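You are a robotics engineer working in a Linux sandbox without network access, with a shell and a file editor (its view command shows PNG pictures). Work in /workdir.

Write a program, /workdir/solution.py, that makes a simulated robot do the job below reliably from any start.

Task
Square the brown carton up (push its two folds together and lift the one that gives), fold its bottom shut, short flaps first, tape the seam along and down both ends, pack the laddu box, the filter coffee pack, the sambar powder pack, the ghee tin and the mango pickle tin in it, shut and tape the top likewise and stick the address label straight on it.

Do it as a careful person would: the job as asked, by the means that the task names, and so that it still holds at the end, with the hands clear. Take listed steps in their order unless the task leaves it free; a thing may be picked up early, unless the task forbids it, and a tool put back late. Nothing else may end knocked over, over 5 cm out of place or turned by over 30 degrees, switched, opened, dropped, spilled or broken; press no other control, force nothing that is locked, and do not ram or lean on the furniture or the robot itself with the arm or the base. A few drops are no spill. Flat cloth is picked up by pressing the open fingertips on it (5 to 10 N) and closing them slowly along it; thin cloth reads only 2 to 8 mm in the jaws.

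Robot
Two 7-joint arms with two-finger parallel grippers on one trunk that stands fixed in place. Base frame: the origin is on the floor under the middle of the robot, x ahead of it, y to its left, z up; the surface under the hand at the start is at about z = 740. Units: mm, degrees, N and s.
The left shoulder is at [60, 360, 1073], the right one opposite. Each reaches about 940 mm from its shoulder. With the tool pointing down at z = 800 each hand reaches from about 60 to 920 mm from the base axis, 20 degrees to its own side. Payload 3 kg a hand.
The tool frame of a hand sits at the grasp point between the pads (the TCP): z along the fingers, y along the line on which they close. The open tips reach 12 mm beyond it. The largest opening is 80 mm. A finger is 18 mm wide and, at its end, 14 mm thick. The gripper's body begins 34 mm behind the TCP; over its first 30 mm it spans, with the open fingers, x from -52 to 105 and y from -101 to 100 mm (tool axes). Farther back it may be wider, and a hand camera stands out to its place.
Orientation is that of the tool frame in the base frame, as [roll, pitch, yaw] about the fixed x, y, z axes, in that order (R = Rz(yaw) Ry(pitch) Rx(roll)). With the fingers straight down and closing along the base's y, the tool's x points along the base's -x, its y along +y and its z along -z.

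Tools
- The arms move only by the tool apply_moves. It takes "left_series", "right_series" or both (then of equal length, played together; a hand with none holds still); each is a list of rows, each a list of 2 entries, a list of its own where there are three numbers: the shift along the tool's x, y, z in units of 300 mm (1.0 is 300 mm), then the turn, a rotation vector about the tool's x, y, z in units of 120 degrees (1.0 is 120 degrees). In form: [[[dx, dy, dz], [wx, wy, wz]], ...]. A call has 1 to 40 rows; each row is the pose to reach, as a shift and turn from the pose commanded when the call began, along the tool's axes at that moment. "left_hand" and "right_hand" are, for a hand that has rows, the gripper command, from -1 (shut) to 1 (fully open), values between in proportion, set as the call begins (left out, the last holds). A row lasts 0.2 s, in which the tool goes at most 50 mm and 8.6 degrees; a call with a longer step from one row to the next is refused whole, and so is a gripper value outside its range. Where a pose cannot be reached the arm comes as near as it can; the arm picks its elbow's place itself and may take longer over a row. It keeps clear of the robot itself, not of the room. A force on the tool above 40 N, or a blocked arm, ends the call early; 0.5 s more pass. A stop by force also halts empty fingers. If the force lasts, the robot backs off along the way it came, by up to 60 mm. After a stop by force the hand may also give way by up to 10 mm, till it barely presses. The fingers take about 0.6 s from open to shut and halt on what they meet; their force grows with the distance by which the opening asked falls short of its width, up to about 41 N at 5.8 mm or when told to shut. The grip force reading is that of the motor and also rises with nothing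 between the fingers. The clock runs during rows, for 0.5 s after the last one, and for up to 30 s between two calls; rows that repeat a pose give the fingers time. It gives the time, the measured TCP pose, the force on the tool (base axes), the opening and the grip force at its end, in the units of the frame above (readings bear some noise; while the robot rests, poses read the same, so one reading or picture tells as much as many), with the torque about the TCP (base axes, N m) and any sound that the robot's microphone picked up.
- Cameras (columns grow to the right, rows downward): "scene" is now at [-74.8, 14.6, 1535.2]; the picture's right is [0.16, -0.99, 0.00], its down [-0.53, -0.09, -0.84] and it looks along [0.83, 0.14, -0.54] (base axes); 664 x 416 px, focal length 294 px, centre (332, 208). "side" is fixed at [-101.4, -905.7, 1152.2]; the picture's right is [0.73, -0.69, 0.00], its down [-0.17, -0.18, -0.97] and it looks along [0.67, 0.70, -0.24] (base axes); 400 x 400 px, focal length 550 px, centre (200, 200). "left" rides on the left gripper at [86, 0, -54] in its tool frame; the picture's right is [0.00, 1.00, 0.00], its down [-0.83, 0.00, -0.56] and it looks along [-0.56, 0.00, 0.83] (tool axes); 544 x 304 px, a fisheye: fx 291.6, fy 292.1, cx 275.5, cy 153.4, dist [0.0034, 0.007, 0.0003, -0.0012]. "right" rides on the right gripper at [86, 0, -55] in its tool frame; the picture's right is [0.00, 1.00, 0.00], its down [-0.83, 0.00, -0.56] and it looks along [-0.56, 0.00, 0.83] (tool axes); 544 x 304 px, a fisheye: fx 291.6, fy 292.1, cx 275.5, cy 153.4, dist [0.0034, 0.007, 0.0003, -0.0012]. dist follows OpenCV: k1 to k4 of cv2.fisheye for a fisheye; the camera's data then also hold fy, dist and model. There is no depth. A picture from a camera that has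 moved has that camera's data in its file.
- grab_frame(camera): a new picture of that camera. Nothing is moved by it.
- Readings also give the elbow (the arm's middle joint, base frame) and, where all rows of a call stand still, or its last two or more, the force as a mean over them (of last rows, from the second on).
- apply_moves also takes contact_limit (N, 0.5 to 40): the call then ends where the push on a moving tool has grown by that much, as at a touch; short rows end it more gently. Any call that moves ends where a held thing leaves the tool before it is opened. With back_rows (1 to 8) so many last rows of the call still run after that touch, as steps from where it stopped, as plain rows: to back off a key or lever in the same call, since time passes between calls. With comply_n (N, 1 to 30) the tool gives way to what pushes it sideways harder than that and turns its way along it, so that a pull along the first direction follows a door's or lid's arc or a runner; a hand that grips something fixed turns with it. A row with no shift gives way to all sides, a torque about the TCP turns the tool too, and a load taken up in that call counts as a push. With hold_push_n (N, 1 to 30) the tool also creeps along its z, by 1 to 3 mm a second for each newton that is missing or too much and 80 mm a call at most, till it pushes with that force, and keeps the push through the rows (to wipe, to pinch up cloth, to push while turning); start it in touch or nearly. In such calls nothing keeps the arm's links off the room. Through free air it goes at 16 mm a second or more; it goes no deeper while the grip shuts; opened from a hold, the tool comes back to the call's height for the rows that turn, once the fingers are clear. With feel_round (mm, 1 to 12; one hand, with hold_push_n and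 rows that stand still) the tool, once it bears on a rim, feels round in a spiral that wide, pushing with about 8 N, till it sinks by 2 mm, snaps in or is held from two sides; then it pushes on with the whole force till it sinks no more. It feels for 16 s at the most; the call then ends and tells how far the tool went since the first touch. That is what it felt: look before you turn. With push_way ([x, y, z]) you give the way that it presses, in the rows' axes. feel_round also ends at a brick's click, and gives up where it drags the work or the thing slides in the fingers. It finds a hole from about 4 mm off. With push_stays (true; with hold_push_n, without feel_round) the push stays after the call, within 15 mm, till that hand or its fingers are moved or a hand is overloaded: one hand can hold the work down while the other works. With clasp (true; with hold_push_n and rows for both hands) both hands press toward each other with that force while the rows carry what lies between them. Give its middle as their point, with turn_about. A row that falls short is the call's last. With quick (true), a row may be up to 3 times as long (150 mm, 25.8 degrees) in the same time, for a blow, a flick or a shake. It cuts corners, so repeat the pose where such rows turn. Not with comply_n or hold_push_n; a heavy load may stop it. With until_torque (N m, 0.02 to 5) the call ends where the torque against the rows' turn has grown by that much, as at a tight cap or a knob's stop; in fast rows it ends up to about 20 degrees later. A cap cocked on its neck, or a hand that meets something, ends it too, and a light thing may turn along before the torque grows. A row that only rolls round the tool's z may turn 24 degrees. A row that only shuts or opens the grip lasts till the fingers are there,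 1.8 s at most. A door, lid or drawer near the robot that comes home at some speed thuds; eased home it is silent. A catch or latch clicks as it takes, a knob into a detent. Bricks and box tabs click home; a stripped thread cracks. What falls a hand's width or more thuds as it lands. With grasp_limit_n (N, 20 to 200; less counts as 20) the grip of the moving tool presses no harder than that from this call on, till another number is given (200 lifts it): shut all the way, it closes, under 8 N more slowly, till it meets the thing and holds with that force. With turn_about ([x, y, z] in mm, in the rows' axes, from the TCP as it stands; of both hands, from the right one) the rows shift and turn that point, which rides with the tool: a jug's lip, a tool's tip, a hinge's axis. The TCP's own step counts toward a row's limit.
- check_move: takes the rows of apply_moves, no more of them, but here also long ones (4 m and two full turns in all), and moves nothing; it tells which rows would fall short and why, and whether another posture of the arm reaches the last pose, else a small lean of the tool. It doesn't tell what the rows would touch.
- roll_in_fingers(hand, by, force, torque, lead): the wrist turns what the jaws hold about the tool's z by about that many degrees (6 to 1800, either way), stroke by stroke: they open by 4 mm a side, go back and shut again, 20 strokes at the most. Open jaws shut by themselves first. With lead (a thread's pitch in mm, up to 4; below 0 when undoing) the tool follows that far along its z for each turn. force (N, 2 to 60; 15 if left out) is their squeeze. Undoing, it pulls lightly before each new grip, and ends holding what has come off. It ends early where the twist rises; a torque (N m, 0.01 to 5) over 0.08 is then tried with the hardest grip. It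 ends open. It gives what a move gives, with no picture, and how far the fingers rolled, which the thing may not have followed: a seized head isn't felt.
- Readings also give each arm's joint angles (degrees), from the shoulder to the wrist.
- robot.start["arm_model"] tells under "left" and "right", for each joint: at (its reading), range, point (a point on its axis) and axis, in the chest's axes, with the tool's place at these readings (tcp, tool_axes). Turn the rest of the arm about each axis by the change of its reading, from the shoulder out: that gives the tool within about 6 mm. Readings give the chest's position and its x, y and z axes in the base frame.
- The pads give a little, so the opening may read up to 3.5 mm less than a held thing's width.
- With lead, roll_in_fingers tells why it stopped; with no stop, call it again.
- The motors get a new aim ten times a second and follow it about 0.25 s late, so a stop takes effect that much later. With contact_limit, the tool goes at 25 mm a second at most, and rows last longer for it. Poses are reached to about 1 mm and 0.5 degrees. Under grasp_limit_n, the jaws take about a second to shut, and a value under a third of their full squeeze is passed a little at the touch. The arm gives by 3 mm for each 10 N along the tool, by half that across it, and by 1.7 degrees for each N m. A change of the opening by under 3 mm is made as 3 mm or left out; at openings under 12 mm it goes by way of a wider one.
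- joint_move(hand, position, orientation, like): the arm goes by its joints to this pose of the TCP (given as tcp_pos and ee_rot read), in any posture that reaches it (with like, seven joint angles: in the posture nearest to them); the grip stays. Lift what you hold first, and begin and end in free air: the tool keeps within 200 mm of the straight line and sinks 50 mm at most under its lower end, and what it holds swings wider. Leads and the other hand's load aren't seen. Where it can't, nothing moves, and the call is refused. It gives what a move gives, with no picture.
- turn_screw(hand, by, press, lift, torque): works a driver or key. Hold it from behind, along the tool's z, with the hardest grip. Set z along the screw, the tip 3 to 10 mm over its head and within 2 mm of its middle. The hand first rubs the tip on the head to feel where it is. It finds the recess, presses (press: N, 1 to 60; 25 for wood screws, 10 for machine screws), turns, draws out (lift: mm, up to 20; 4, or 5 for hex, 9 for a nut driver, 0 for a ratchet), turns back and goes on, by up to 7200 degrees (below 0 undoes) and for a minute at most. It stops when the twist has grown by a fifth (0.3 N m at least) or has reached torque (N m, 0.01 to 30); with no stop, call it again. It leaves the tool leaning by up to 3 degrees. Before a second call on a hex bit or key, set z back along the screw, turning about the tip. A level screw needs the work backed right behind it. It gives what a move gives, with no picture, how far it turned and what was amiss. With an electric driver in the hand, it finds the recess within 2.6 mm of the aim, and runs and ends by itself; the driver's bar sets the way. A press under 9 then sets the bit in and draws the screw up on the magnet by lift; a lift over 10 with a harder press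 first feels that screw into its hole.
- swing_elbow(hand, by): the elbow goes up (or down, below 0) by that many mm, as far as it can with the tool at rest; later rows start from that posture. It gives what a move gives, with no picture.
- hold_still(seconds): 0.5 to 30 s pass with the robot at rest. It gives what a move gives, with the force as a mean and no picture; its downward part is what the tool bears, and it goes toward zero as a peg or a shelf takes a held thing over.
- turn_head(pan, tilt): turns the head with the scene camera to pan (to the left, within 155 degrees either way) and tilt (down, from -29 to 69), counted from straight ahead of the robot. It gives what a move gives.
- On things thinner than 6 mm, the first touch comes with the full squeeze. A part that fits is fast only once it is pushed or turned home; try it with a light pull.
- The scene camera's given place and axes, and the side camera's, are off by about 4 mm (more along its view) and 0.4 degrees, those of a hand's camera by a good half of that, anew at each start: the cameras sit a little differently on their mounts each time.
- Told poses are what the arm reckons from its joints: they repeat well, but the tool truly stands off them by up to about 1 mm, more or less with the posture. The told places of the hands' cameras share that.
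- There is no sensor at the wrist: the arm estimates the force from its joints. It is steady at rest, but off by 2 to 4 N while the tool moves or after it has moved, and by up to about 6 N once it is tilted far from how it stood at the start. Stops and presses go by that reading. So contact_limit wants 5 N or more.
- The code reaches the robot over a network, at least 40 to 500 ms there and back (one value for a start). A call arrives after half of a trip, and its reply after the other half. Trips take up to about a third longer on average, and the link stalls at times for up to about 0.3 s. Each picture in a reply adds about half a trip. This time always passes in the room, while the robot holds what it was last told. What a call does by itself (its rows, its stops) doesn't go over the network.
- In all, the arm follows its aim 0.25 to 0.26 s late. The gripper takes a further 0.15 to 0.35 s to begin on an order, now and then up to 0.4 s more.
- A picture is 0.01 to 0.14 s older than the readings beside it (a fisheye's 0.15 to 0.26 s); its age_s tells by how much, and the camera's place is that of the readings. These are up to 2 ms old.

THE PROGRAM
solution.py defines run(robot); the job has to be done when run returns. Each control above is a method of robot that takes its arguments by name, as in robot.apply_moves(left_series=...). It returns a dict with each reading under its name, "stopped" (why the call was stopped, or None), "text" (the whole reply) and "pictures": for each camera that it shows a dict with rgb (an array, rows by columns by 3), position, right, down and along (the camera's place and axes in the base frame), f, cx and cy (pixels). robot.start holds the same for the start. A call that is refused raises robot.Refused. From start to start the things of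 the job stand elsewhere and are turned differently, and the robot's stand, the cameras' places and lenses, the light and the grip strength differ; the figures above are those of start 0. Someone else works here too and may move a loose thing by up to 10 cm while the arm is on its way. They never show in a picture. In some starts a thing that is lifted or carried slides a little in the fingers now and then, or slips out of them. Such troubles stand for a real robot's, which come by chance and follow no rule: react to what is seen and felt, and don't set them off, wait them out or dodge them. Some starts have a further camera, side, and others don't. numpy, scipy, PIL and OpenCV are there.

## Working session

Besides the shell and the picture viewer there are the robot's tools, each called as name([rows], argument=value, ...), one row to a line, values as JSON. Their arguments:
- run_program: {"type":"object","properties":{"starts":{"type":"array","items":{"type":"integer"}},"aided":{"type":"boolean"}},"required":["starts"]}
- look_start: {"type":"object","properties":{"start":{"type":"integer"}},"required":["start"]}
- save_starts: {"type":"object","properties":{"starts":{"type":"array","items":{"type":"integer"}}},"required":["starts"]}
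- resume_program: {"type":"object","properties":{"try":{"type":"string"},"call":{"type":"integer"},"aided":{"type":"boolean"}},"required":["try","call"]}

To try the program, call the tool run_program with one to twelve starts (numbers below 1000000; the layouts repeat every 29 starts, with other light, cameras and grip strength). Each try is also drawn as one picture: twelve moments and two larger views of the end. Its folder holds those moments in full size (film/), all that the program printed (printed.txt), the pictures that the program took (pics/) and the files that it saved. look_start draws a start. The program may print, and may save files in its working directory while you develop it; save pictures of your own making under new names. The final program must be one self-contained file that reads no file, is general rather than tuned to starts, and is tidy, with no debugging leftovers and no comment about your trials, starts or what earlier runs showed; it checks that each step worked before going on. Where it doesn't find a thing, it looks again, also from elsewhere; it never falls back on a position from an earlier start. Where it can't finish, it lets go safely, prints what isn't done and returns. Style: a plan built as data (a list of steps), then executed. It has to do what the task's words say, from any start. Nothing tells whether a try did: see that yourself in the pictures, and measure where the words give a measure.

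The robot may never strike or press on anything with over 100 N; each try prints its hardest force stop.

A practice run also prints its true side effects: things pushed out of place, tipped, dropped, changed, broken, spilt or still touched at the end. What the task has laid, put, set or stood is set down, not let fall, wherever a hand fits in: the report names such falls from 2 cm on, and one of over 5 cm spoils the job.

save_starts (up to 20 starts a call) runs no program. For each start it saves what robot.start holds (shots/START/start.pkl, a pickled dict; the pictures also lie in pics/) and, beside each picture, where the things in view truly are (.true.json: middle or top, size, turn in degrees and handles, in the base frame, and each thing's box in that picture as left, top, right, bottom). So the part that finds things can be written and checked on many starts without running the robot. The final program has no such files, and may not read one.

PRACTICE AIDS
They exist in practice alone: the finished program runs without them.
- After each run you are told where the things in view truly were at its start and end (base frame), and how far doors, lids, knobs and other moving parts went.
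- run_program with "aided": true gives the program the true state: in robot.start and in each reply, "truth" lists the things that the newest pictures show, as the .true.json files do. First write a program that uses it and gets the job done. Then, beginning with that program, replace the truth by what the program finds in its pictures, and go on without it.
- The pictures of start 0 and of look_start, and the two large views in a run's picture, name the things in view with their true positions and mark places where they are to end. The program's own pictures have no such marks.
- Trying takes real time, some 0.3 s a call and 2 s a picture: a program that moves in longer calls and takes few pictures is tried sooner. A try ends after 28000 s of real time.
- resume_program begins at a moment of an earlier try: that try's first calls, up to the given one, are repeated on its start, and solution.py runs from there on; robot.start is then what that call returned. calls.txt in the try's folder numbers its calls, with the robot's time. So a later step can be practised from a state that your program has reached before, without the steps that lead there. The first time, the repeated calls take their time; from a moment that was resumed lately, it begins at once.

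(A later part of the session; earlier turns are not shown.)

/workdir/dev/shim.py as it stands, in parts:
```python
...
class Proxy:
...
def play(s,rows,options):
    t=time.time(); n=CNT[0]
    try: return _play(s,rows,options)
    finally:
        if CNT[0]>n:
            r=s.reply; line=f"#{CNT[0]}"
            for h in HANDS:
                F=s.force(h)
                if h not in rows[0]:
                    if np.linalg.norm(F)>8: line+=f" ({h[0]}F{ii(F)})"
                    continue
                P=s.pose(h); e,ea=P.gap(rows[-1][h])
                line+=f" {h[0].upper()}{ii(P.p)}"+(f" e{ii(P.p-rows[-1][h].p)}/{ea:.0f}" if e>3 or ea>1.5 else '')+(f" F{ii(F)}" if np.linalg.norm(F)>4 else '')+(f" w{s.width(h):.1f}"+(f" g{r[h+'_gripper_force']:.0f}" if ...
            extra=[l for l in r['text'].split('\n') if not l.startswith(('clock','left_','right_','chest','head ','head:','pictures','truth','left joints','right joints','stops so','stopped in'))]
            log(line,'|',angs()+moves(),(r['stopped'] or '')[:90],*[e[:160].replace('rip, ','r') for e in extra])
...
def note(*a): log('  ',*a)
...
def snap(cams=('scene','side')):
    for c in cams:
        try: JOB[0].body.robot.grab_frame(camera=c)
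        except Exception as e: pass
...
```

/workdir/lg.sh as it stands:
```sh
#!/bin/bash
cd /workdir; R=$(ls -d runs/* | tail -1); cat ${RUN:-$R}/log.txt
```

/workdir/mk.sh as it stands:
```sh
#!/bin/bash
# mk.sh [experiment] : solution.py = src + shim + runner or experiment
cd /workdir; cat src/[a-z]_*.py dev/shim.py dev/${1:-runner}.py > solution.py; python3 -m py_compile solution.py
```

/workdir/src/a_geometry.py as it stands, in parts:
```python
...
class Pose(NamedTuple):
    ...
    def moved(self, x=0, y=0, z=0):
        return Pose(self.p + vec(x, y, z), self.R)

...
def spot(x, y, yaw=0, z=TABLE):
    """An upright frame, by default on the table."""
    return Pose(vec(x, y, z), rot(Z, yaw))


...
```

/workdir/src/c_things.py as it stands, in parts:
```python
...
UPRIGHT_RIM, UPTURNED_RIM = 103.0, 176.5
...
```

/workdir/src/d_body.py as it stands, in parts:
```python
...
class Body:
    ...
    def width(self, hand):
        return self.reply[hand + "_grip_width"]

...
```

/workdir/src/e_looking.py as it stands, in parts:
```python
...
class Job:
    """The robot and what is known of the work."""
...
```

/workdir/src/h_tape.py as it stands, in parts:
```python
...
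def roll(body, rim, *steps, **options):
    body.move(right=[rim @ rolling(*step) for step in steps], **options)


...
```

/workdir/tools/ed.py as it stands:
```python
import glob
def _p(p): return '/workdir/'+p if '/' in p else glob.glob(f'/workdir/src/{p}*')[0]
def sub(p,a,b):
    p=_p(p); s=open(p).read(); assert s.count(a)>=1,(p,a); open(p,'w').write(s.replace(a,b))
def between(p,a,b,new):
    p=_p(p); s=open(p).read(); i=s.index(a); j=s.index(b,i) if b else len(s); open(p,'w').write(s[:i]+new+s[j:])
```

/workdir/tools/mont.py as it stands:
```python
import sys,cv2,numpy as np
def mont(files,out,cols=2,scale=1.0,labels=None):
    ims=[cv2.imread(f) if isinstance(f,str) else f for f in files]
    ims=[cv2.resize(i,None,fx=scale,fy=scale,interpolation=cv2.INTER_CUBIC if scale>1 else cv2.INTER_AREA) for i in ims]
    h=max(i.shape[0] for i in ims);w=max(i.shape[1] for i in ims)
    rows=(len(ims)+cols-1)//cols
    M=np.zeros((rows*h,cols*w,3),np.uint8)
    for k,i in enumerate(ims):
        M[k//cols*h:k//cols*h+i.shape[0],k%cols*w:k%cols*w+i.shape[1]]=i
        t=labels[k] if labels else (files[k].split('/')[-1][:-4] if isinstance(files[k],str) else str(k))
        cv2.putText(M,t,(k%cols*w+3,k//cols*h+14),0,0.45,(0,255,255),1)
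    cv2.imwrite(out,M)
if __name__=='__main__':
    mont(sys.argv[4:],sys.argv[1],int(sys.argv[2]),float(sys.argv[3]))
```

```bash
cd /workdir; cat pl.sh; sed -n '/^#8[3-9] /,$p' runs/114_start118/log.txt | cut -c1-170 | head -150
```

```text
p () 
{ 
    awk -v a="#$2 " -v n=$3 'index($0,a)==1{f=1} f&&n-->0' runs/$1/log.txt | cut -c1-${4:-230}
}
p "$@"
#83 (lF[2,3,22]) R[724,-504,972] | C[580,-181,866]-3 lw=87 
   see TAPE_GUN [749,-513] -4.9  m0.91 s0.84  
#85 (lF[2,3,22]) R[738,-511,804] w49.7 | C[580,-181,866]-3 lw=87 
#86 (lF[2,3,22]) R[737,-511,774] | C[580,-181,866]-3 lw=87 
#87 (lF[2,3,22]) R[758,-512,770] | C[580,-181,866]-3 lw=87 red[790,-495,769]-6 
#88 (lF[2,3,22]) R[759,-513,769] w22.0 g21 | C[580,-181,866]-3 lw=87 red[790,-499,769]-5 
   handle 0.66809326
#90 (lF[1,3,22]) R[758,-513,794] | C[580,-181,866]-3 lw=87 red[790,-499,794]-5 
#91 (lF[0,0,12]) R[720,-566,918] e[0,0,-28]/59 q[-5,35,-8,94,-31,55,-71] | C[581,-181,866]-3 bbf=78 fbf=84 lw=87 red[756,-600,769]84 stopped in row 19 (right hand): the h
!! Trouble in 'tape the bottom': the arm stopped: stopped in row 19 (right hand): the held thing left the tool; the commanded pose is now the measured one
#94 (lF[0,0,12]) R[720,-566,918] w0.0 g15 | C[581,-181,866]-3 bbf=78 fbf=84 lw=87 
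#95 L[668,-137,939] F[0,0,12] w80.0 | C[581,-181,866]-3 bbf=78 fbf=84 lw=87 
#96 L[667,-137,1044] e[0,0,-6]/0 | C[584,-181,866]-3 bbf=52 fbf=53 lw=87 
#97 R[720,-566,917] w14.0 | C[584,-181,866]-3 bbf=52 fbf=53 lw=87 
#98 R[720,-566,1049] | C[584,-181,866]-3 bbf=52 fbf=53 lw=87 
#99 Jl [16,5,7,101,0,74,24] 
#100 Jr [5,-4,-2,111,0,72,2] 
#101 Jl [16,5,7,101,0,74,23] 
#102 Jr [5,-4,-2,111,0,72,2] 
#103 L[601,129,1150] w80.0 R[601,-340,1150] w80.0 | C[584,-181,866]-3 bbf=52 fbf=53 lw=87 
#106 L[626,-63,1106] F[0,-2,4] R[626,-321,1107] | C[584,-181,866]-3 bbf=52 fbf=53 lw=87 
   see UPTURNED_SHUT [663,-195] -3.2  m0.80 s1.00 err[ 2.9 -9.6] -0.2 
#109 L[601,480,1150] | C[584,-181,866]-3 bbf=52 fbf=53 lw=87 
#110 R[761,-674,971] | C[584,-181,866]-3  
   see TAPE_GUN [774,-630] 84.0  m0.87 s1.00  
#112 R[764,-726,815] w62.0 | C[584,-181,866]-3  
#113 R[764,-726,768] | C[584,-181,866]-3  
#114 R[764,-727,768] w22.0 g21 | C[584,-181,866]-3  red[759,-601,769]84 
#115 R[705,-503,1072] | C[584,-181,866]-3 bbf=52 fbf=53 red[693,-452,948]84t67 
#116 R[704,-503,1072] F[0,0,-5] | C[584,-181,866]-3 bbf=52 fbf=53 red[707,-486,938]-1t88 
#117 R[778,-516,1043] | C[584,-181,866]-3 bbf=52 fbf=53 red[818,-502,907]-5t72 
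#118 R[579,-499,855] | C[584,-181,866]-3 bbf=52 fbf=53 red[712,-494,806]-5t15 
#119 R[652,-505,777] e[0,0,4]/0 | C[584,-181,866]-3  red[790,-500,773]-5t6 stopped in row 12 (right hand): the force on the tool passed its limit at 40 N (the readin
!! Trouble in 'tape the bottom': the arm stopped: stopped in row 12 (right hand): the force on the tool passed its limit at 40 N (the readings are from after the stop); t
#122 L[601,480,1150] w80.0 | C[584,-181,866]-3  
#123 L[600,480,1150] | C[584,-181,866]-3  
#124 R[652,-505,777] w35.9 | C[584,-181,866]-3  red[788,-500,769]-5 
#125 R[652,-504,1050] | C[584,-181,866]-3 bbf=52 fbf=53 
#126 Jr [2,-4,0,111,0,73,2] 
#127 Jl [16,5,8,101,-1,75,24] 
#128 Jl [16,5,8,101,-1,74,24] 
#129 Jr [2,-4,0,111,0,73,2] 
#130 L[600,130,1150] w80.0 R[600,-340,1150] w79.4 | C[584,-181,866]-3 bbf=52 fbf=53 lw=87 
#133 L[625,-65,1106] F[-1,1,4] R[625,-323,1106] | C[584,-181,866]-3 bbf=52 fbf=53 lw=87 
   see UPTURNED_SHUT [664,-194] -3.2  m0.84 s1.00 err[ 3.4 -8.8] -0.2 
#136 L[625,-65,1107] R[625,-323,1106] | C[584,-181,866]-3 bbf=52 fbf=53 lw=87 
   see UPTURNED_SHUT [664,-193] -3.2  m0.83 s1.00 err[ 3.3 -8.2] -0.2 
#139 L[667,-141,1011] w80.0 R[600,-340,1150] w79.4 | C[584,-181,866]-3 bbf=52 fbf=53 lw=87 
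#140 L[669,-141,934] e[2,2,12]/1 F[-1,2,23] | C[585,-181,866]-3 lw=87 
#141 (lF[0,0,23]) R[625,-254,1118] | C[585,-181,866]-3 lw=87 
   see UPTURNED_SHUT [667,-192] -3.1  m0.99 s0.72 err[ 5.  -6.7] -0.1 
#143 (lF[0,3,23]) R[732,-509,973] | C[585,-181,866]-3 lw=87 
   see TAPE_GUN [758,-519] -4.8  m0.89 s0.99  
#145 (lF[0,3,23]) R[746,-518,804] w49.4 | C[585,-181,866]-3 lw=87 
#146 (lF[0,4,23]) R[746,-518,775] | C[585,-181,866]-3 lw=87 
#147 (lF[0,3,23]) R[767,-520,769] F[1,3,5] | C[585,-181,866]-3 lw=87 red[799,-501,769]-6 
#148 (lF[0,3,23]) R[767,-521,769] F[3,1,3] w22.0 g21 | C[585,-181,866]-3 lw=87 red[798,-507,769]-5 
   handle 0.6656322
#150 (lF[0,4,23]) R[768,-520,794] | C[585,-181,866]-3 lw=87 red[799,-506,794]-5 
#151 (lF[0,2,22]) R[720,-566,947] | C[585,-181,866]-3 lw=88 red[702,-572,918]130t74 
#152 (lF[0,1,22]) R[658,-350,1047] F[4,1,3] | C[585,-181,866]-3 lw=88 red[657,-370,1019]-102t89 
   handle 0.4999846
#154 (lF[1,2,22]) R[660,-327,1046] F[4,-2,3] | C[585,-181,866]-3 lw=88 red[658,-348,1019]-99t89 
#155 (lF[0,2,22]) R[660,-327,1067] F[4,-1,2] | C[585,-181,866]-3 lw=88 red[658,-348,1039]-100t89 
#156 (lF[0,2,22]) R[658,-344,1048] F[5,1,5] | C[585,-181,866]-3 lw=88 red[657,-364,1019]-102t89 
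#157 (lF[0,2,22]) R[660,-324,1047] F[4,-3,4] | C[585,-181,866]-3 lw=88 red[658,-345,1019]-99t89 
#158 (lF[0,2,22]) R[660,-323,1067] F[4,-1,4] | C[585,-181,866]-3 lw=88 red[658,-345,1039]-100t89 
#159 (lF[0,2,21]) R[659,-344,1046] F[4,2,4] | C[585,-181,866]-3 lw=88 red[657,-364,1017]-104t89 
#160 (lF[0,2,22]) R[660,-320,1046] F[3,-3,3] | C[585,-181,866]-3 lw=88 red[659,-342,1018]-101t89  heard: rip
#161 (lF[0,2,22]) R[660,-319,1066] F[4,-2,3] | C[585,-181,866]-3 lw=88 red[658,-342,1038]-102t89 
#162 (lF[0,1,22]) R[659,-344,1047] F[4,1,5] | C[585,-181,866]-3 lw=88 red[657,-364,1016]-108t89 
#163 (lF[0,1,22]) R[660,-315,1047] F[4,-3,4] | C[585,-181,866]-3 lw=88 red[658,-339,1018]-102t88 
#164 (lF[0,2,22]) R[660,-316,1067] F[4,-2,3] | C[585,-181,866]-3 lw=88 red[658,-339,1037]-103t88  heard: rip
#165 (lF[0,2,22]) R[663,-272,1101] e[1,-2,1]/2 F[6,-4,7] | C[584,-181,866]-3 lw=88 red[660,-302,1075]-99t86  heard: rrip
#166 L[669,-139,956] | C[595,-42,866]1  red[659,-291,1063]-123t87  heard: snap
#167 L[600,481,1151] | C[595,-42,866]1  
#168 R[675,-45,1073] F[4,2,5] | C[595,-15,866]-1 lw=88 red[670,-84,1056]-97t88 
#169 R[677,12,1072] F[5,0,6] | C[596,35,866]-2 lw=88 fil[663,169,758]-4 ghe[756,164,760]-97 red[672,-28,1056]-97t88 
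#170 R[686,95,1012] e[3,-4,24]/4 F[4,1,10] q[11,52,51,90,-125,90,-132] | C[591,68,866]-3 lw=88 fil[664,200,758]-5 ghe[762,190,760]-108 red[681,52,1015]-96t87 stopped in r
!! Trouble in 'tape the bottom': the arm stopped: stopped in row 28 (right hand): the force on the tool passed its limit at 40 N (the readings are from after the stop); t
#173 R[686,95,1012] F[5,2,10] w22.0 g21 | C[591,68,866]-3 lw=88 
#174 L[600,480,1150] w80.0 (rF[5,2,10]) | C[591,68,866]-3 lw=88 
#175 L[600,480,1150] (rF[5,2,10]) | C[591,68,866]-3 lw=88 
#176 R[686,95,1102] F[5,3,4] | C[591,68,866]-3 lw=88 red[681,52,1105]-96t87 
#177 L[600,479,1150] | C[591,68,866]-3 lw=88 
#178 R[678,22,1197] F[4,2,3] | C[591,68,866]-3 lw=88 red[674,0,1160]-119t87  heard: snap
   handle 0.38348582
#180 R[720,-568,833] e[0,-1,6]/1 | C[591,68,866]-3 lw=88 red[757,-546,825]7t11 
#181 R[750,-516,794] e[0,-3,5]/1 | C[591,68,866]-3 lw=88 red[791,-503,796]-5t1 
#182 R[749,-515,772] e[0,-2,6]/1 | C[591,68,866]-3 lw=88 red[790,-501,773]-5t1 
#183 R[750,-515,772] e[0,-2,6]/1 w50.0 | C[591,68,866]-3 lw=88 red[792,-502,769]-5 
#184 R[737,-512,1030] e[0,0,6]/1 F[2,2,3] | C[591,68,866]-3 lw=88 
#185 Jr [-7,-4,9,111,1,73,2] 
#186 Jl [19,4,4,101,0,74,23] 
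#187 L[628,-63,1107] R[629,-321,1106] | C[591,68,866]-3 lw=88 
   see UPTURNED_SHUT [670,57] -3.6  m0.95 s1.00 err[ 2.4 -6.4] -0.6 MOVED 249
#190 L[631,186,1107] F[-1,1,4] R[632,-71,1106] | C[591,68,866]-3 lw=88 
   see UPTURNED_SHUT [670,56] -2.7  m0.96 s1.00 err[ 2.6 -8.3] 0.3 
#193 L[672,109,1011] w80.0 R[600,-340,1150] w80.0 | C[591,68,866]-3 lw=88 
#194 L[675,107,934] e[2,1,12]/0 F[-2,1,25] | C[593,68,866]-3 lw=88 
#195 (lF[0,0,25]) R[630,-16,1120] e[-2,-11,1]/1 | C[593,68,866]-3 lw=88  right hand out of reach, approached as far as the arm can: row 9 (row 9: the arm would meet the o
   see UPTURNED_SHUT [675,57] -2.6  m0.98 s0.72 err[ 5.2 -6.3] 0.4 
#197 (lF[0,1,25]) R[724,-500,971] | C[593,68,866]-3 lw=88 
   see TAPE_GUN [763,-521] -4.8  m0.88 s1.00  
#199 (lF[-1,2,25]) R[751,-520,804] w50.0 | C[593,68,866]-3 lw=88 
#200 (lF[-1,2,25]) R[750,-521,774] F[2,1,4] | C[593,68,866]-3 lw=88 
#201 (lF[-1,2,25]) R[771,-523,769] | C[593,68,866]-3 lw=88 red[802,-502,769]-6 
#202 (lF[0,1,25]) R[771,-523,769] w22.0 g21 | C[593,68,866]-3 lw=88 red[803,-508,769]-5 
   handle 0.66831636
#204 (lF[-1,2,25]) R[771,-522,794] | C[593,68,866]-3 lw=88 red[802,-508,793]-5t1 
#205 (lF[-1,2,25]) R[721,-566,947] | C[593,68,866]-3 lw=88 red[703,-573,917]132t74 
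#206 (lF[-1,1,26]) R[667,-100,1046] F[5,2,4] | C[593,68,866]-3 lw=88 red[667,-121,1018]-98t89 
   handle 0.5269761
#208 (lF[-1,1,25]) R[669,-78,1046] F[4,-2,4] | C[593,68,866]-3 lw=88 red[668,-99,1018]-98t89 
#209 (lF[-1,2,25]) R[669,-78,1066] F[4,-2,3] | C[593,68,866]-3 lw=88 red[668,-99,1037]-99t89 
#210 (lF[-1,1,26]) R[667,-96,1047] F[4,2,5] | C[593,68,866]-3 lw=88 red[666,-116,1018]-99t89 
#211 (lF[-1,1,25]) R[669,-74,1046] F[3,-2,5] | C[593,68,866]-3 lw=88 red[668,-96,1017]-98t89 
#212 (lF[-1,2,25]) R[669,-74,1066] F[4,-1,4] | C[593,68,866]-3 lw=88 red[668,-95,1037]-99t89 
#213 (lF[-1,2,25]) R[668,-96,1047] F[5,3,5] | C[593,68,866]-3 lw=88 red[667,-116,1017]-101t89 
#214 (lF[-1,2,25]) R[669,-70,1047] F[4,-1,5] | C[593,68,866]-3 lw=88 red[668,-93,1018]-98t89  heard: rip
#215 (lF[-1,2,25]) R[669,-70,1066] F[4,-1,4] | C[593,68,866]-3 lw=88 red[668,-92,1037]-99t89 
#216 (lF[-1,1,25]) R[668,-96,1046] F[4,2,4] | C[593,68,866]-3 lw=88 red[667,-116,1016]-104t89 
#217 (lF[-1,2,25]) R[670,-67,1047] e[1,-3,0]/2 F[4,-3,5] | C[593,68,866]-3 lw=88 red[669,-90,1017]-99t89 
#218 (lF[-1,2,25]) R[669,-66,1066] e[0,-2,-1]/2 F[3,-3,4] | C[593,68,866]-3 lw=88 red[668,-89,1036]-100t89  heard: rip
#219 (lF[-1,2,24]) R[671,-25,1108] e[0,-5,7]/0 F[4,-2,17] | C[593,68,866]-3 lw=88 red[670,-45,1076]-99t89  right hand out of reach, approached as far as the arm can: row 
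#220 L[677,110,956] (rF[4,-1,17]) | C[592,68,866]-3 lw=88 
#221 L[600,481,1151] (rF[4,0,16]) | C[592,68,866]-3 lw=88 
#222 R[681,200,1074] e[-1,-5,1]/1 F[5,0,12] | C[592,68,866]-3 lw=88 red[680,164,1064]-93t89  heard: rrrrrip
#223 R[682,256,1071] e[-2,-5,0]/1 F[4,1,10] | C[592,68,866]-3 lw=88 red[681,220,1062]-93t89  heard: rrip
#224 R[682,261,1074] e[-6,-87,86]/29 F[4,0,7] q[51,73,21,26,-98,74,-134] | C[592,68,866]-3 lw=88 red[681,225,1064]-93t89  right hand out of reach, approached as far as th
!! Trouble in 'tape the bottom': the right hand fell short of its pose
#227 R[682,261,1074] F[4,1,8] w22.4 g21 | C[592,68,866]-3 lw=88 
#228 L[600,480,1151] w80.0 (rF[4,1,8]) | C[592,68,866]-3 lw=88 
#229 L[600,480,1151] (rF[4,1,8]) | C[592,68,866]-3 lw=88 
#230 R[664,243,1162] F[4,2,4] | C[592,68,866]-3 lw=88 red[663,207,1151]-93t90  heard: snap
#231 L[600,480,1150] | C[592,68,866]-3 lw=88 
#232 R[682,224,1195] F[4,2,4] | C[592,68,866]-3 lw=88 red[682,204,1163]-99t89 
   handle 0.41038817
#234 R[720,-566,856] e[0,0,-5]/0 | C[592,68,866]-3 lw=88 red[738,-536,842]30t24 
#235 R[764,-520,785] e[1,1,-4]/0 | C[592,68,866]-3 lw=88 red[798,-506,784]-5 
#236 R[763,-520,770] e[0,1,4]/0 | C[592,68,866]-3 lw=88 red[798,-506,769]-5 stopped in row 6 (right hand): the force on the tool changed by as much as was asked; the 
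#237 R[763,-520,770] F[2,1,3] w50.0 | C[592,68,866]-3 lw=88 
#238 R[751,-520,1024] | C[592,68,866]-3 lw=88 
#239 Jr [-8,-4,10,112,1,72,2] 
#240 Jl [9,5,14,101,-1,74,24] 
#241 L[637,188,1106] R[637,-71,1106] | C[592,68,866]-3 lw=88 
   see UPTURNED_SHUT [671,55] -3.1  m0.94 s1.00 err[ 2.6 -8.4] -0.1 
#244 L[674,108,1011] F[0,1,4] w80.0 R[600,-340,1150] w80.0 | C[592,68,866]-3 lw=88 
#245 L[676,107,933] e[2,2,11]/0 F[-2,0,25] | C[594,68,866]-3 lw=88 
#246 (lF[-1,-1,24]) R[633,-10,1118] e[0,-6,0]/0 | C[594,68,866]-3 lw=88  right hand out of reach, approached as far as the arm can: row 9 (row 9: the arm would meet the o
```

```bash
cd /workdir; chmod +x pl.sh; head -c 0 /dev/null; sed -n '/^=== tape the bottom/,/^=== turn/p' runs/114_start116/log.txt | cut -c1-150 | head -42; grep -h -o 'w2[12]\.[0-9] g[0-9]*' runs/{075,079,091,111,114}_*/log.txt | awk '{print $2}' | sort | uniq -c; for d in runs/{075,079,091,111,114}_*; do echo -n "$(basename $d):$(grep -o -m1 'w2[12]\.[0-9] g[0-9]*' $d/log.txt | awk '{print $2}') "; done
```

```text
=== tape the bottom @94 t=194 real=205
#95 (lF[2,5,20]) R[620,-243,1118] | C[579,-185,866]-4  
   see UPTURNED_SHUT [654,-190] -5.1  m0.97 s0.74 err[-1.7 -0.1] -1.1 
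#97 (lF[2,5,20]) R[718,-537,972] | C[579,-185,866]-4  
   see TAPE_GUN [749,-540] 11.7  m0.89 s0.79  
#99 (lF[2,5,20]) R[737,-542,804] w50.3 | C[579,-185,866]-4  
#100 (lF[1,6,20]) R[738,-542,775] F[2,2,4] | C[579,-185,866]-4  
#101 (lF[2,5,20]) R[758,-538,770] | C[579,-185,866]-4  red[783,-514,769]12 
#102 (lF[2,5,20]) R[758,-538,770] w22.0 g40 | C[579,-185,866]-4  
   handle 0.6612299
#104 (lF[2,5,20]) R[758,-538,794] | C[579,-185,866]-4  red[783,-515,793]12 
#105 (lF[2,5,20]) R[720,-511,947] F[2,3,-4] | C[579,-186,866]-4  red[702,-519,917]136t74 
#106 (lF[1,5,20]) R[639,-346,1046] | C[579,-186,866]-4  red[638,-367,1017]-98t90 
   handle 0.41831884
#108 (lF[1,5,20]) R[643,-326,1047] e[0,-2,0]/2 | C[579,-186,866]-4  red[641,-348,1019]-97t90  heard: rip
#109 (lF[1,6,20]) R[643,-325,1066] e[0,-2,-1]/2 F[2,-3,-2] | C[579,-186,866]-4  red[641,-347,1038]-97t90  heard: rip
#110 (lF[2,5,20]) R[648,-267,1105] e[1,0,4]/0 F[2,1,9] | C[579,-186,866]-4  red[646,-288,1076]-94t90  heard: rrrip
#111 L[659,-138,955] (rF[4,2,13]) | C[579,-186,866]-4  
#112 L[600,480,1150] (rF[3,4,12]) | C[580,-186,866]-4  
#113 R[668,-43,1076] F[2,4,5] | C[582,-186,866]-4  red[665,-77,1066]-95t90  heard: rrrrrrip
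#114 R[672,14,1074] F[4,3,4] | C[582,-186,866]-4  red[670,-21,1065]-96t90  heard: rrip
#115 R[680,100,989] F[4,7,-4] | C[583,-187,866]-4  red[677,65,996]-96t90 
#116 L[661,-127,951] w0.0 g22 R[680,100,989] F[4,5,-6] w22.0 g39 | C[583,-187,866]-4  
#117 L[661,-127,933] e[2,0,10]/1 F[1,2,16] R[679,100,989] F[4,5,-5] | C[584,-188,866]-4  
#118 (lF[0,0,16]) R[676,86,990] e[-2,5,2]/1 F[5,13,-2] | C[584,-188,866]-4  red[674,51,997]-95t90  heard: rip
#119 (lF[0,0,16]) R[676,86,970] e[-2,4,2]/1 F[4,14,0] | C[584,-188,866]-4  red[674,51,977]-95t90  heard: rip
#120 (lF[0,0,16]) R[679,100,951] F[1,6,-2] | C[584,-188,866]-4  red[677,66,959]-96t90  heard: rip
#121 L[560,401,1230] | C[583,-188,866]-4  
#122 R[673,20,1048] F[4,6,0] | C[583,-188,866]-4  red[671,0,1018]-99t90  heard: snap
#123 R[671,3,1138] F[3,3,-2] | C[583,-188,866]-4  red[670,-18,1108]-100t90 
   handle 0.49539876
#125 R[720,-512,808] | C[583,-188,866]-4  red[749,-496,804]-1t6 
#126 R[749,-540,790] | C[583,-188,866]-4  red[774,-517,789]12 
#127 R[749,-541,770] e[0,-1,4]/0 F[1,1,5] | C[583,-188,866]-4  red[774,-518,769]12 
#128 R[748,-541,770] e[-1,-1,4]/0 w50.0 | C[583,-188,866]-4  
#129 R[737,-543,1024] | C[583,-188,866]-4  
#130 Jr [11,-4,-8,112,-1,72,3] 
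#131 Jl [16,4,8,101,-1,74,24] 
#132 L[616,-60,1106] R[616,-318,1106] F[3,-4,2] | C[583,-188,866]-4  
   see UPTURNED_SHUT [659,-195] -4.1  m0.94 s1.00 err[-0.5 -2.1] -0.1 
#135 L[672,-16,968] w79.8 R[646,-373,967] w80.0 | C[583,-188,866]-4  
#138 L[600,130,1150] R[600,-340,1150] | C[583,-188,866]-4  
      1 g16
      2 g19
      1 g20
     10 g21
      2 g22
      8 g23
     10 g24
      4 g25
      6 g27
     13 g28
      3 g29
      6 g30
      9 g31
      7 g32
      3 g33
     11 g34
      7 g35
      5 g36
      2 g37
     10 g38
      7 g39
     24 g40
      3 g41
      8 g42
      8 g43
     10 g44
      9 g45
075_start30: 075_start32:g24 075_start33:g23 075_start34:g36 075_start35:g38 075_start39:g45 075_start40:g35 075_start42:g28 075_start43:g38 075_start44:g38 079_start29:g44 079_start30:g45 079_start36: 079_start38:g42 079_start41:g34 079_start60:g23 079_start61: 079_start62:g41 079_start66:g30 079_start71: 091_start100: 091_start87:g28 091_start88:g44 091_start89:g35 091_start90:g21 091_start91:g33 091_start92:g43 091_start93:g27 091_start94:g27 091_start95:g32 111_start116:g40 111_start117:g40 111_start118:g20 111_start119:g31 111_start120:g23 111_start121:g24 111_start122:g25 111_start123:g31 111_start124:g34 111_start125:g44 114_start116:g40 114_start117:g40 114_start118:g21 114_start123:g31 114_start124:g34 114_start125:g44 114_start129:g43 114_start150:g30 114_start178:g42 
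```

```bash
cd /workdir; python3 - <<'E'
exec(open('/workdir/tools/ed.py').read())
sub('dev/shim.py',"""if h+'_hand' in options else '')+(f" q""","""if h+'_hand' in options or h in JOB[0].holding else '')+(f" q""")
E
cat > dev/exp.py <<'E'
def run(robot):
    job=Job(Proxy(robot)); JOB[0]=job; body=job.body; job.holding['right']=None
    rim=spot(667,-192,-3.1).moved(z=UPTURNED_RIM)
    note(body.width('right'))
    for step in [(-104, 2, 85), (-118, 10, 85), (-112, 14, 85), (-104, 13, 85), (-96, 10, 85), (-78,9,85),(-60, 9, 85)]:
        roll(body, rim, step, mm=5)
    snap(('scene','side','left','right'))
    for z in (13,17,21,9):
        roll(body, rim, (-60,z,85), mm=5)
    snap(('scene','side','left','right'))
E
./mk.sh exp; sed -n 162,168p runs/114_start118/calls.txt | cut -c1-200
```

```text
162 338.6 s apply_moves
163 341.4 s apply_moves
164 343.4 s apply_moves
165 348.9 s apply_moves
166 351.0 s apply_moves
167 357.3 s apply_moves
168 366.0 s apply_moves
```

resume_program(try="114_start118", call=164, aided=true)

```text
start 118: the program ran to its end; ended at 358 s after 19 calls; force stops 1, the hardest at 40 N; side effects: parcel back bottom is still touched; parcel front bottom is still touched; parcel gun is still touched; picture: runs/115_start118/film.png
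truly, at the start (base frame, mm): brown carton middle [678.0, -86.0, 742.0], turned -83.0 degrees; laddu box middle [645.0, 296.0, 757.0], turned 11.0 degrees; brown carton inside top [634.0, -91.0, 818.0], turned -83.0 degrees; filter coffee pack middle [660.0, 121.0, 758.0], turned -2.0 degrees; sambar powder pack middle [839.0, 240.0, 755.0], turned -23.0 degrees; ghee tin middle [753.0, 148.0, 760.0], turned -94.0 degrees; mango pickle tin middle [843.0, 135.0, 760.0], turned -89.0 degrees; address label middle [901.0, -281.0, 815.0], turned -118.0 degrees; brown carton back bottom flap middle [608.0, -245.0, 751.0], turned to 0.0 degrees (shut 90.0, open 0.0); brown carton back wall middle [696.0, -234.0, 751.0], turned to 178.0 degrees (shut 90.0, open 0.0); brown carton front bottom flap middle [590.0, -96.0, 742.0], turned to 0.0 degrees (shut 90.0, open 0.0); brown carton left bottom flap middle [590.0, -61.0, 748.0], turned to 0.0 degrees (shut 90.0, open 0.0); brown carton back top flap middle [784.0, -224.0, 751.0], turned to 0.0 degrees (shut 90.0, open 0.0); brown carton left wall middle [674.0, -51.0, 748.0], turned to 2.0 degrees (shut 90.0, open 0.0); brown carton front top flap middle [766.0, -75.0, 742.0], turned to 0.0 degrees (shut 90.0, open 0.0); brown carton left top flap middle [758.0, -41.0, 748.0], turned to 0.0 degrees (shut 90.0, open 0.0)
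truly, at the end (base frame, mm): brown carton middle [584.0, -181.0, 866.0], turned -93.0 degrees; laddu box middle [645.0, 296.0, 757.0], turned 11.0 degrees; brown carton inside top [661.0, -185.0, 911.0], turned -93.0 degrees; filter coffee pack middle [660.0, 121.0, 758.0], turned -2.0 degrees; sambar powder pack middle [839.0, 240.0, 755.0], turned -23.0 degrees; ghee tin middle [753.0, 148.0, 760.0], turned -94.0 degrees; mango pickle tin middle [843.0, 135.0, 760.0], turned -89.0 degrees; address label middle [901.0, -281.0, 815.0], turned -118.0 degrees; brown carton left bottom flap middle [663.0, -115.0, 913.0], turned to 90.0 degrees (shut 90.0, open 0.0); red tape gun middle [661.0, -288.0, 1075.0], turned -91.0 degrees; brown carton back bottom flap middle [699.0, -194.0, 917.0], turned to 90.3 degrees (shut 90.0, open 0.0); brown carton front bottom flap middle [622.0, -183.0, 917.0], turned to 90.3 degrees (shut 90.0, open 0.0); brown carton left wall middle [667.0, -77.0, 866.0], turned to 87.5 degrees (shut 90.0, open 0.0); brown carton back wall middle [737.0, -196.0, 866.0], turned to 92.5 degrees (shut 90.0, open 0.0); brown carton right bottom flap middle [658.0, -262.0, 913.0], turned to 90.0 degrees (shut 90.0, open 0.0); brown carton left top flap middle [667.0, -77.0, 782.0], turned to 0.0 degrees (shut 90.0, open 0.0)
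truly, parts that move: brown carton back bottom flap turns from 90 (shut) to 0 (open) degrees: 0 at the start, -0.6 to 90.3 on the way, 90.3 at the end; brown carton back wall turns from 90 (shut) to 0 (open) degrees: 178 at the start, 45 to 178 on the way, 92.5 at the end; brown carton front bottom flap turns from 90 (shut) to 0 (open) degrees: 0 at the start, 0 to 90.3 on the way, 90.3 at the end; brown carton left bottom flap turns from 90 (shut) to 0 (open) degrees: 0 at the start, 0 to 140.1 on the way, 90 at the end; brown carton back top flap turns from 90 (shut) to 0 (open) degrees: 0 at the start, -0.7 to 4.8 on the way, 0.5 at the end; brown carton left wall turns from 90 (shut) to 0 (open) degrees: 2 at the start, 2 to 135 on the way, 87.5 at the end; brown carton front top flap turns from 90 (shut) to 0 (open) degrees: 0 at the start, 0 to 4.9 on the way, 0.3 at the end; brown carton left top flap turns from 90 (shut) to 0 (open) degrees: 0 at the start, 0 to 0 on the way, 0 at the end
```

```bash
cd /workdir; ./lg.sh | cut -c1-200; ls runs/115*/
```

```text
   23.4
#1 (lF[0,2,22]) R[660,-314,1093] F[3,-1,4] w23.8 | C[585,-181,866]-3 lw=88  heard: rip
#2 (lF[1,1,21]) R[659,-327,1101] F[4,2,4] w22.2 | C[585,-181,866]-3 lw=88 red[657,-347,1069]-106t89 
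#3 (lF[1,1,21]) R[660,-322,1107] F[4,-1,8] w22.2 | C[585,-181,866]-3 lw=88 red[658,-342,1075]-104t89  heard: rip
#4 (lF[1,1,21]) R[660,-314,1108] e[0,0,4]/1 F[4,-4,15] w22.6 | C[585,-181,866]-3 lw=88 red[659,-336,1077]-100t89 
#5 (lF[1,1,21]) R[661,-306,1108] e[0,0,7]/1 F[4,-4,23] w23.4 | C[584,-181,866]-3 lw=88 red[659,-329,1078]-98t89 
#6 (lF[1,0,21]) R[662,-288,1107] e[0,0,6]/2 F[4,-4,23] w25.0 | C[584,-181,866]-3 lw=88 red[661,-314,1080]-97t89 
#7 (lF[0,1,21]) R[662,-268,1104] e[-1,1,4]/2 F[5,0,13] w22.2 | C[584,-181,866]-3 lw=88 red[661,-287,1074]-90t90  heard: rip
#12 (lF[0,2,22]) R[662,-269,1106] F[4,2,4] w22.0 | C[584,-181,866]-3 lw=88 
#13 (lF[0,2,21]) R[662,-269,1110] F[4,2,4] w22.0 | C[584,-181,866]-3 lw=88 red[661,-288,1080]-94t90 
#14 (lF[0,2,22]) R[662,-269,1114] F[5,2,4] w22.0 | C[584,-181,866]-3 lw=88 red[661,-288,1084]-94t90 
#15 (lF[1,1,21]) R[662,-269,1105] e[-1,1,4]/1 F[4,0,16] w22.0 | C[584,-181,866]-3 lw=88 red[661,-288,1075]-91t90 
calls.txt
film
film.png
log.txt
p008_scene.json
p008_scene.png
p009_side.json
p009_side.png
p010_left.json
p010_left.png
p011_right.json
p011_right.png
p016_scene.json
p016_scene.png
p017_side.json
p017_side.png
p018_left.json
p018_left.png
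p019_right.json
p019_right.png
pics
printed.txt
solution.py
truth_008.json
truth_009.json
truth_010.json
truth_011.json
truth_016.json
truth_017.json
truth_018.json
truth_019.json
```

```bash
cd /workdir; cat > dev/exp.py <<'E'
def run(robot):
    job=Job(Proxy(robot)); JOB[0]=job; body=job.body; job.holding['right']=None
    rim=spot(667,-192,-3.1).moved(z=UPTURNED_RIM)
    note(body.width('right'))
    for step in [(-104, 2, 85), (-114, 12, 85), (-110, 18, 85), (-102, 18, 85), (-94, 18, 85), (-86,16,85),(-78,13,85),(-70,11,85),(-60, 9, 85),(-50,9,85)]:
        roll(body, rim, step, mm=5)
    snap(('side','left','right'))
E
./mk.sh exp; python3 tools/mont.py v/a.png 2 1.3 runs/115_start118/p009_side.png runs/115_start118/p010_left.png runs/115_start118/p011_right.png runs/115_start118/p008_scene.png
```

```text
(no output)
```

resume_program(try="114_start118", call=164, aided=true)

```text
start 118: the program ran to its end; ended at 355 s after 13 calls; force stops 0; side effects: parcel back bottom is still touched; parcel front bottom is still touched; parcel gun is still touched; picture: runs/116_start118/film.png
truly, at the start (base frame, mm): brown carton middle [678.0, -86.0, 742.0], turned -83.0 degrees; laddu box middle [645.0, 296.0, 757.0], turned 11.0 degrees; brown carton inside top [634.0, -91.0, 818.0], turned -83.0 degrees; filter coffee pack middle [660.0, 121.0, 758.0], turned -2.0 degrees; sambar powder pack middle [839.0, 240.0, 755.0], turned -23.0 degrees; ghee tin middle [753.0, 148.0, 760.0], turned -94.0 degrees; mango pickle tin middle [843.0, 135.0, 760.0], turned -89.0 degrees; address label middle [901.0, -281.0, 815.0], turned -118.0 degrees; brown carton back bottom flap middle [608.0, -245.0, 751.0], turned to 0.0 degrees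 (shut 90.0, open 0.0); brown carton back wall middle [696.0, -234.0, 751.0], turned to 178.0 degrees (shut 90.0, open 0.0); brown carton front bottom flap middle [590.0, -96.0, 742.0], turned to 0.0 degrees (shut 90.0, open 0.0); brown carton left bottom flap middle [590.0, -61.0, 748.0], turned to 0.0 degrees (shut 90.0, open 0.0); brown carton back top flap middle [784.0, -224.0, 751.0], turned to 0.0 degrees (shut 90.0, open 0.0); brown carton left wall middle [674.0, -51.0, 748.0], turned to 2.0 degrees (shut 90.0, open 0.0); brown carton front top flap middle [766.0, -75.0, 742.0], turned to 0.0 degrees (shut 90.0, open 0.0); brown carton left top flap middle [758.0, -41.0, 748.0], turned to 0.0 degrees (shut 90.0, open 0.0)
truly, at the end (base frame, mm): brown carton middle [584.0, -181.0, 866.0], turned -93.0 degrees; laddu box middle [645.0, 296.0, 757.0], turned 11.0 degrees; brown carton inside top [661.0, -185.0, 911.0], turned -93.0 degrees; filter coffee pack middle [660.0, 121.0, 758.0], turned -2.0 degrees; sambar powder pack middle [839.0, 240.0, 755.0], turned -23.0 degrees; ghee tin middle [753.0, 148.0, 760.0], turned -94.0 degrees; mango pickle tin middle [843.0, 135.0, 760.0], turned -89.0 degrees; address label middle [901.0, -281.0, 815.0], turned -118.0 degrees; brown carton left bottom flap middle [663.0, -115.0, 913.0], turned to 90.0 degrees (shut 90.0, open 0.0); red tape gun middle [662.0, -279.0, 1075.0], turned -91.0 degrees; brown carton back bottom flap middle [699.0, -194.0, 917.0], turned to 90.3 degrees (shut 90.0, open 0.0); brown carton front bottom flap middle [622.0, -183.0, 917.0], turned to 90.3 degrees (shut 90.0, open 0.0); brown carton left wall middle [667.0, -77.0, 866.0], turned to 87.5 degrees (shut 90.0, open 0.0);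 brown carton back wall middle [737.0, -196.0, 866.0], turned to 92.5 degrees (shut 90.0, open 0.0); brown carton right bottom flap middle [658.0, -262.0, 913.0], turned to 90.0 degrees (shut 90.0, open 0.0); brown carton left top flap middle [667.0, -77.0, 781.0], turned to 0.0 degrees (shut 90.0, open 0.0)
truly, parts that move: brown carton back bottom flap turns from 90 (shut) to 0 (open) degrees: 0 at the start, 0 to 90.3 on the way, 90.3 at the end; brown carton back wall turns from 90 (shut) to 0 (open) degrees: 178 at the start, 92.5 to 178 on the way, 92.5 at the end; brown carton front bottom flap turns from 90 (shut) to 0 (open) degrees: 0 at the start, 0 to 90.3 on the way, 90.3 at the end; brown carton left bottom flap turns from 90 (shut) to 0 (open) degrees: 0 at the start, 0 to 90 on the way, 90 at the end; brown carton back top flap turns from 90 (shut) to 0 (open) degrees: 0 at the start, 0 to 0 on the way, 0 at the end; brown carton left wall turns from 90 (shut) to 0 (open) degrees: 2 at the start, 2 to 87.5 on the way, 87.5 at the end; brown carton front top flap turns from 90 (shut) to 0 (open) degrees: 0 at the start, 0 to 0 on the way, 0 at the end; brown carton left top flap turns from 90 (shut) to 0 (open) degrees: 0 at the start, 0 to 0 on the way, 0 at the end
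```

```bash
cd /workdir; ./lg.sh | cut -c1-200
```

```text
   23.4
#1 (lF[0,2,22]) R[660,-314,1093] F[3,-1,4] w23.8 | C[585,-181,866]-3 lw=88  heard: rip
#2 (lF[1,2,21]) R[660,-322,1104] F[4,2,4] w22.6 | C[585,-181,866]-3 lw=88 red[658,-344,1072]-105t89 
#3 (lF[0,2,22]) R[660,-318,1110] F[4,2,4] w22.0 | C[585,-181,866]-3 lw=88 red[658,-338,1077]-109t89 
#4 (lF[0,1,21]) R[660,-311,1110] F[6,2,4] w22.0 | C[585,-181,866]-3 lw=88 red[659,-331,1077]-109t89 
#5 (lF[0,1,22]) R[660,-302,1111] F[5,2,4] w22.0 | C[585,-181,866]-3 lw=88 red[659,-322,1077]-109t89 
#6 (lF[1,1,21]) R[661,-295,1109] F[5,1,5] w22.0 | C[585,-181,866]-3 lw=88 red[659,-314,1075]-108t89 
#7 (lF[1,0,21]) R[662,-287,1108] e[0,1,4]/1 F[4,0,16] w22.0 | C[584,-181,866]-3 lw=88 red[660,-307,1075]-105t89  heard: rip
#8 (lF[1,1,21]) R[662,-279,1108] e[0,1,6]/1 F[4,0,19] w22.0 | C[584,-181,866]-3 lw=88 red[661,-298,1075]-103t89  heard: rip
#9 (lF[1,1,21]) R[662,-270,1108] e[-1,0,8]/2 F[4,-1,25] w22.0 | C[584,-181,866]-3 lw=88 red[661,-289,1075]-94t90 
#10 (lF[1,1,21]) R[663,-259,1108] e[0,1,7]/2 F[4,-1,26] w22.0 | C[584,-181,866]-3 lw=88 red[662,-279,1075]-91t90  heard: rip
```

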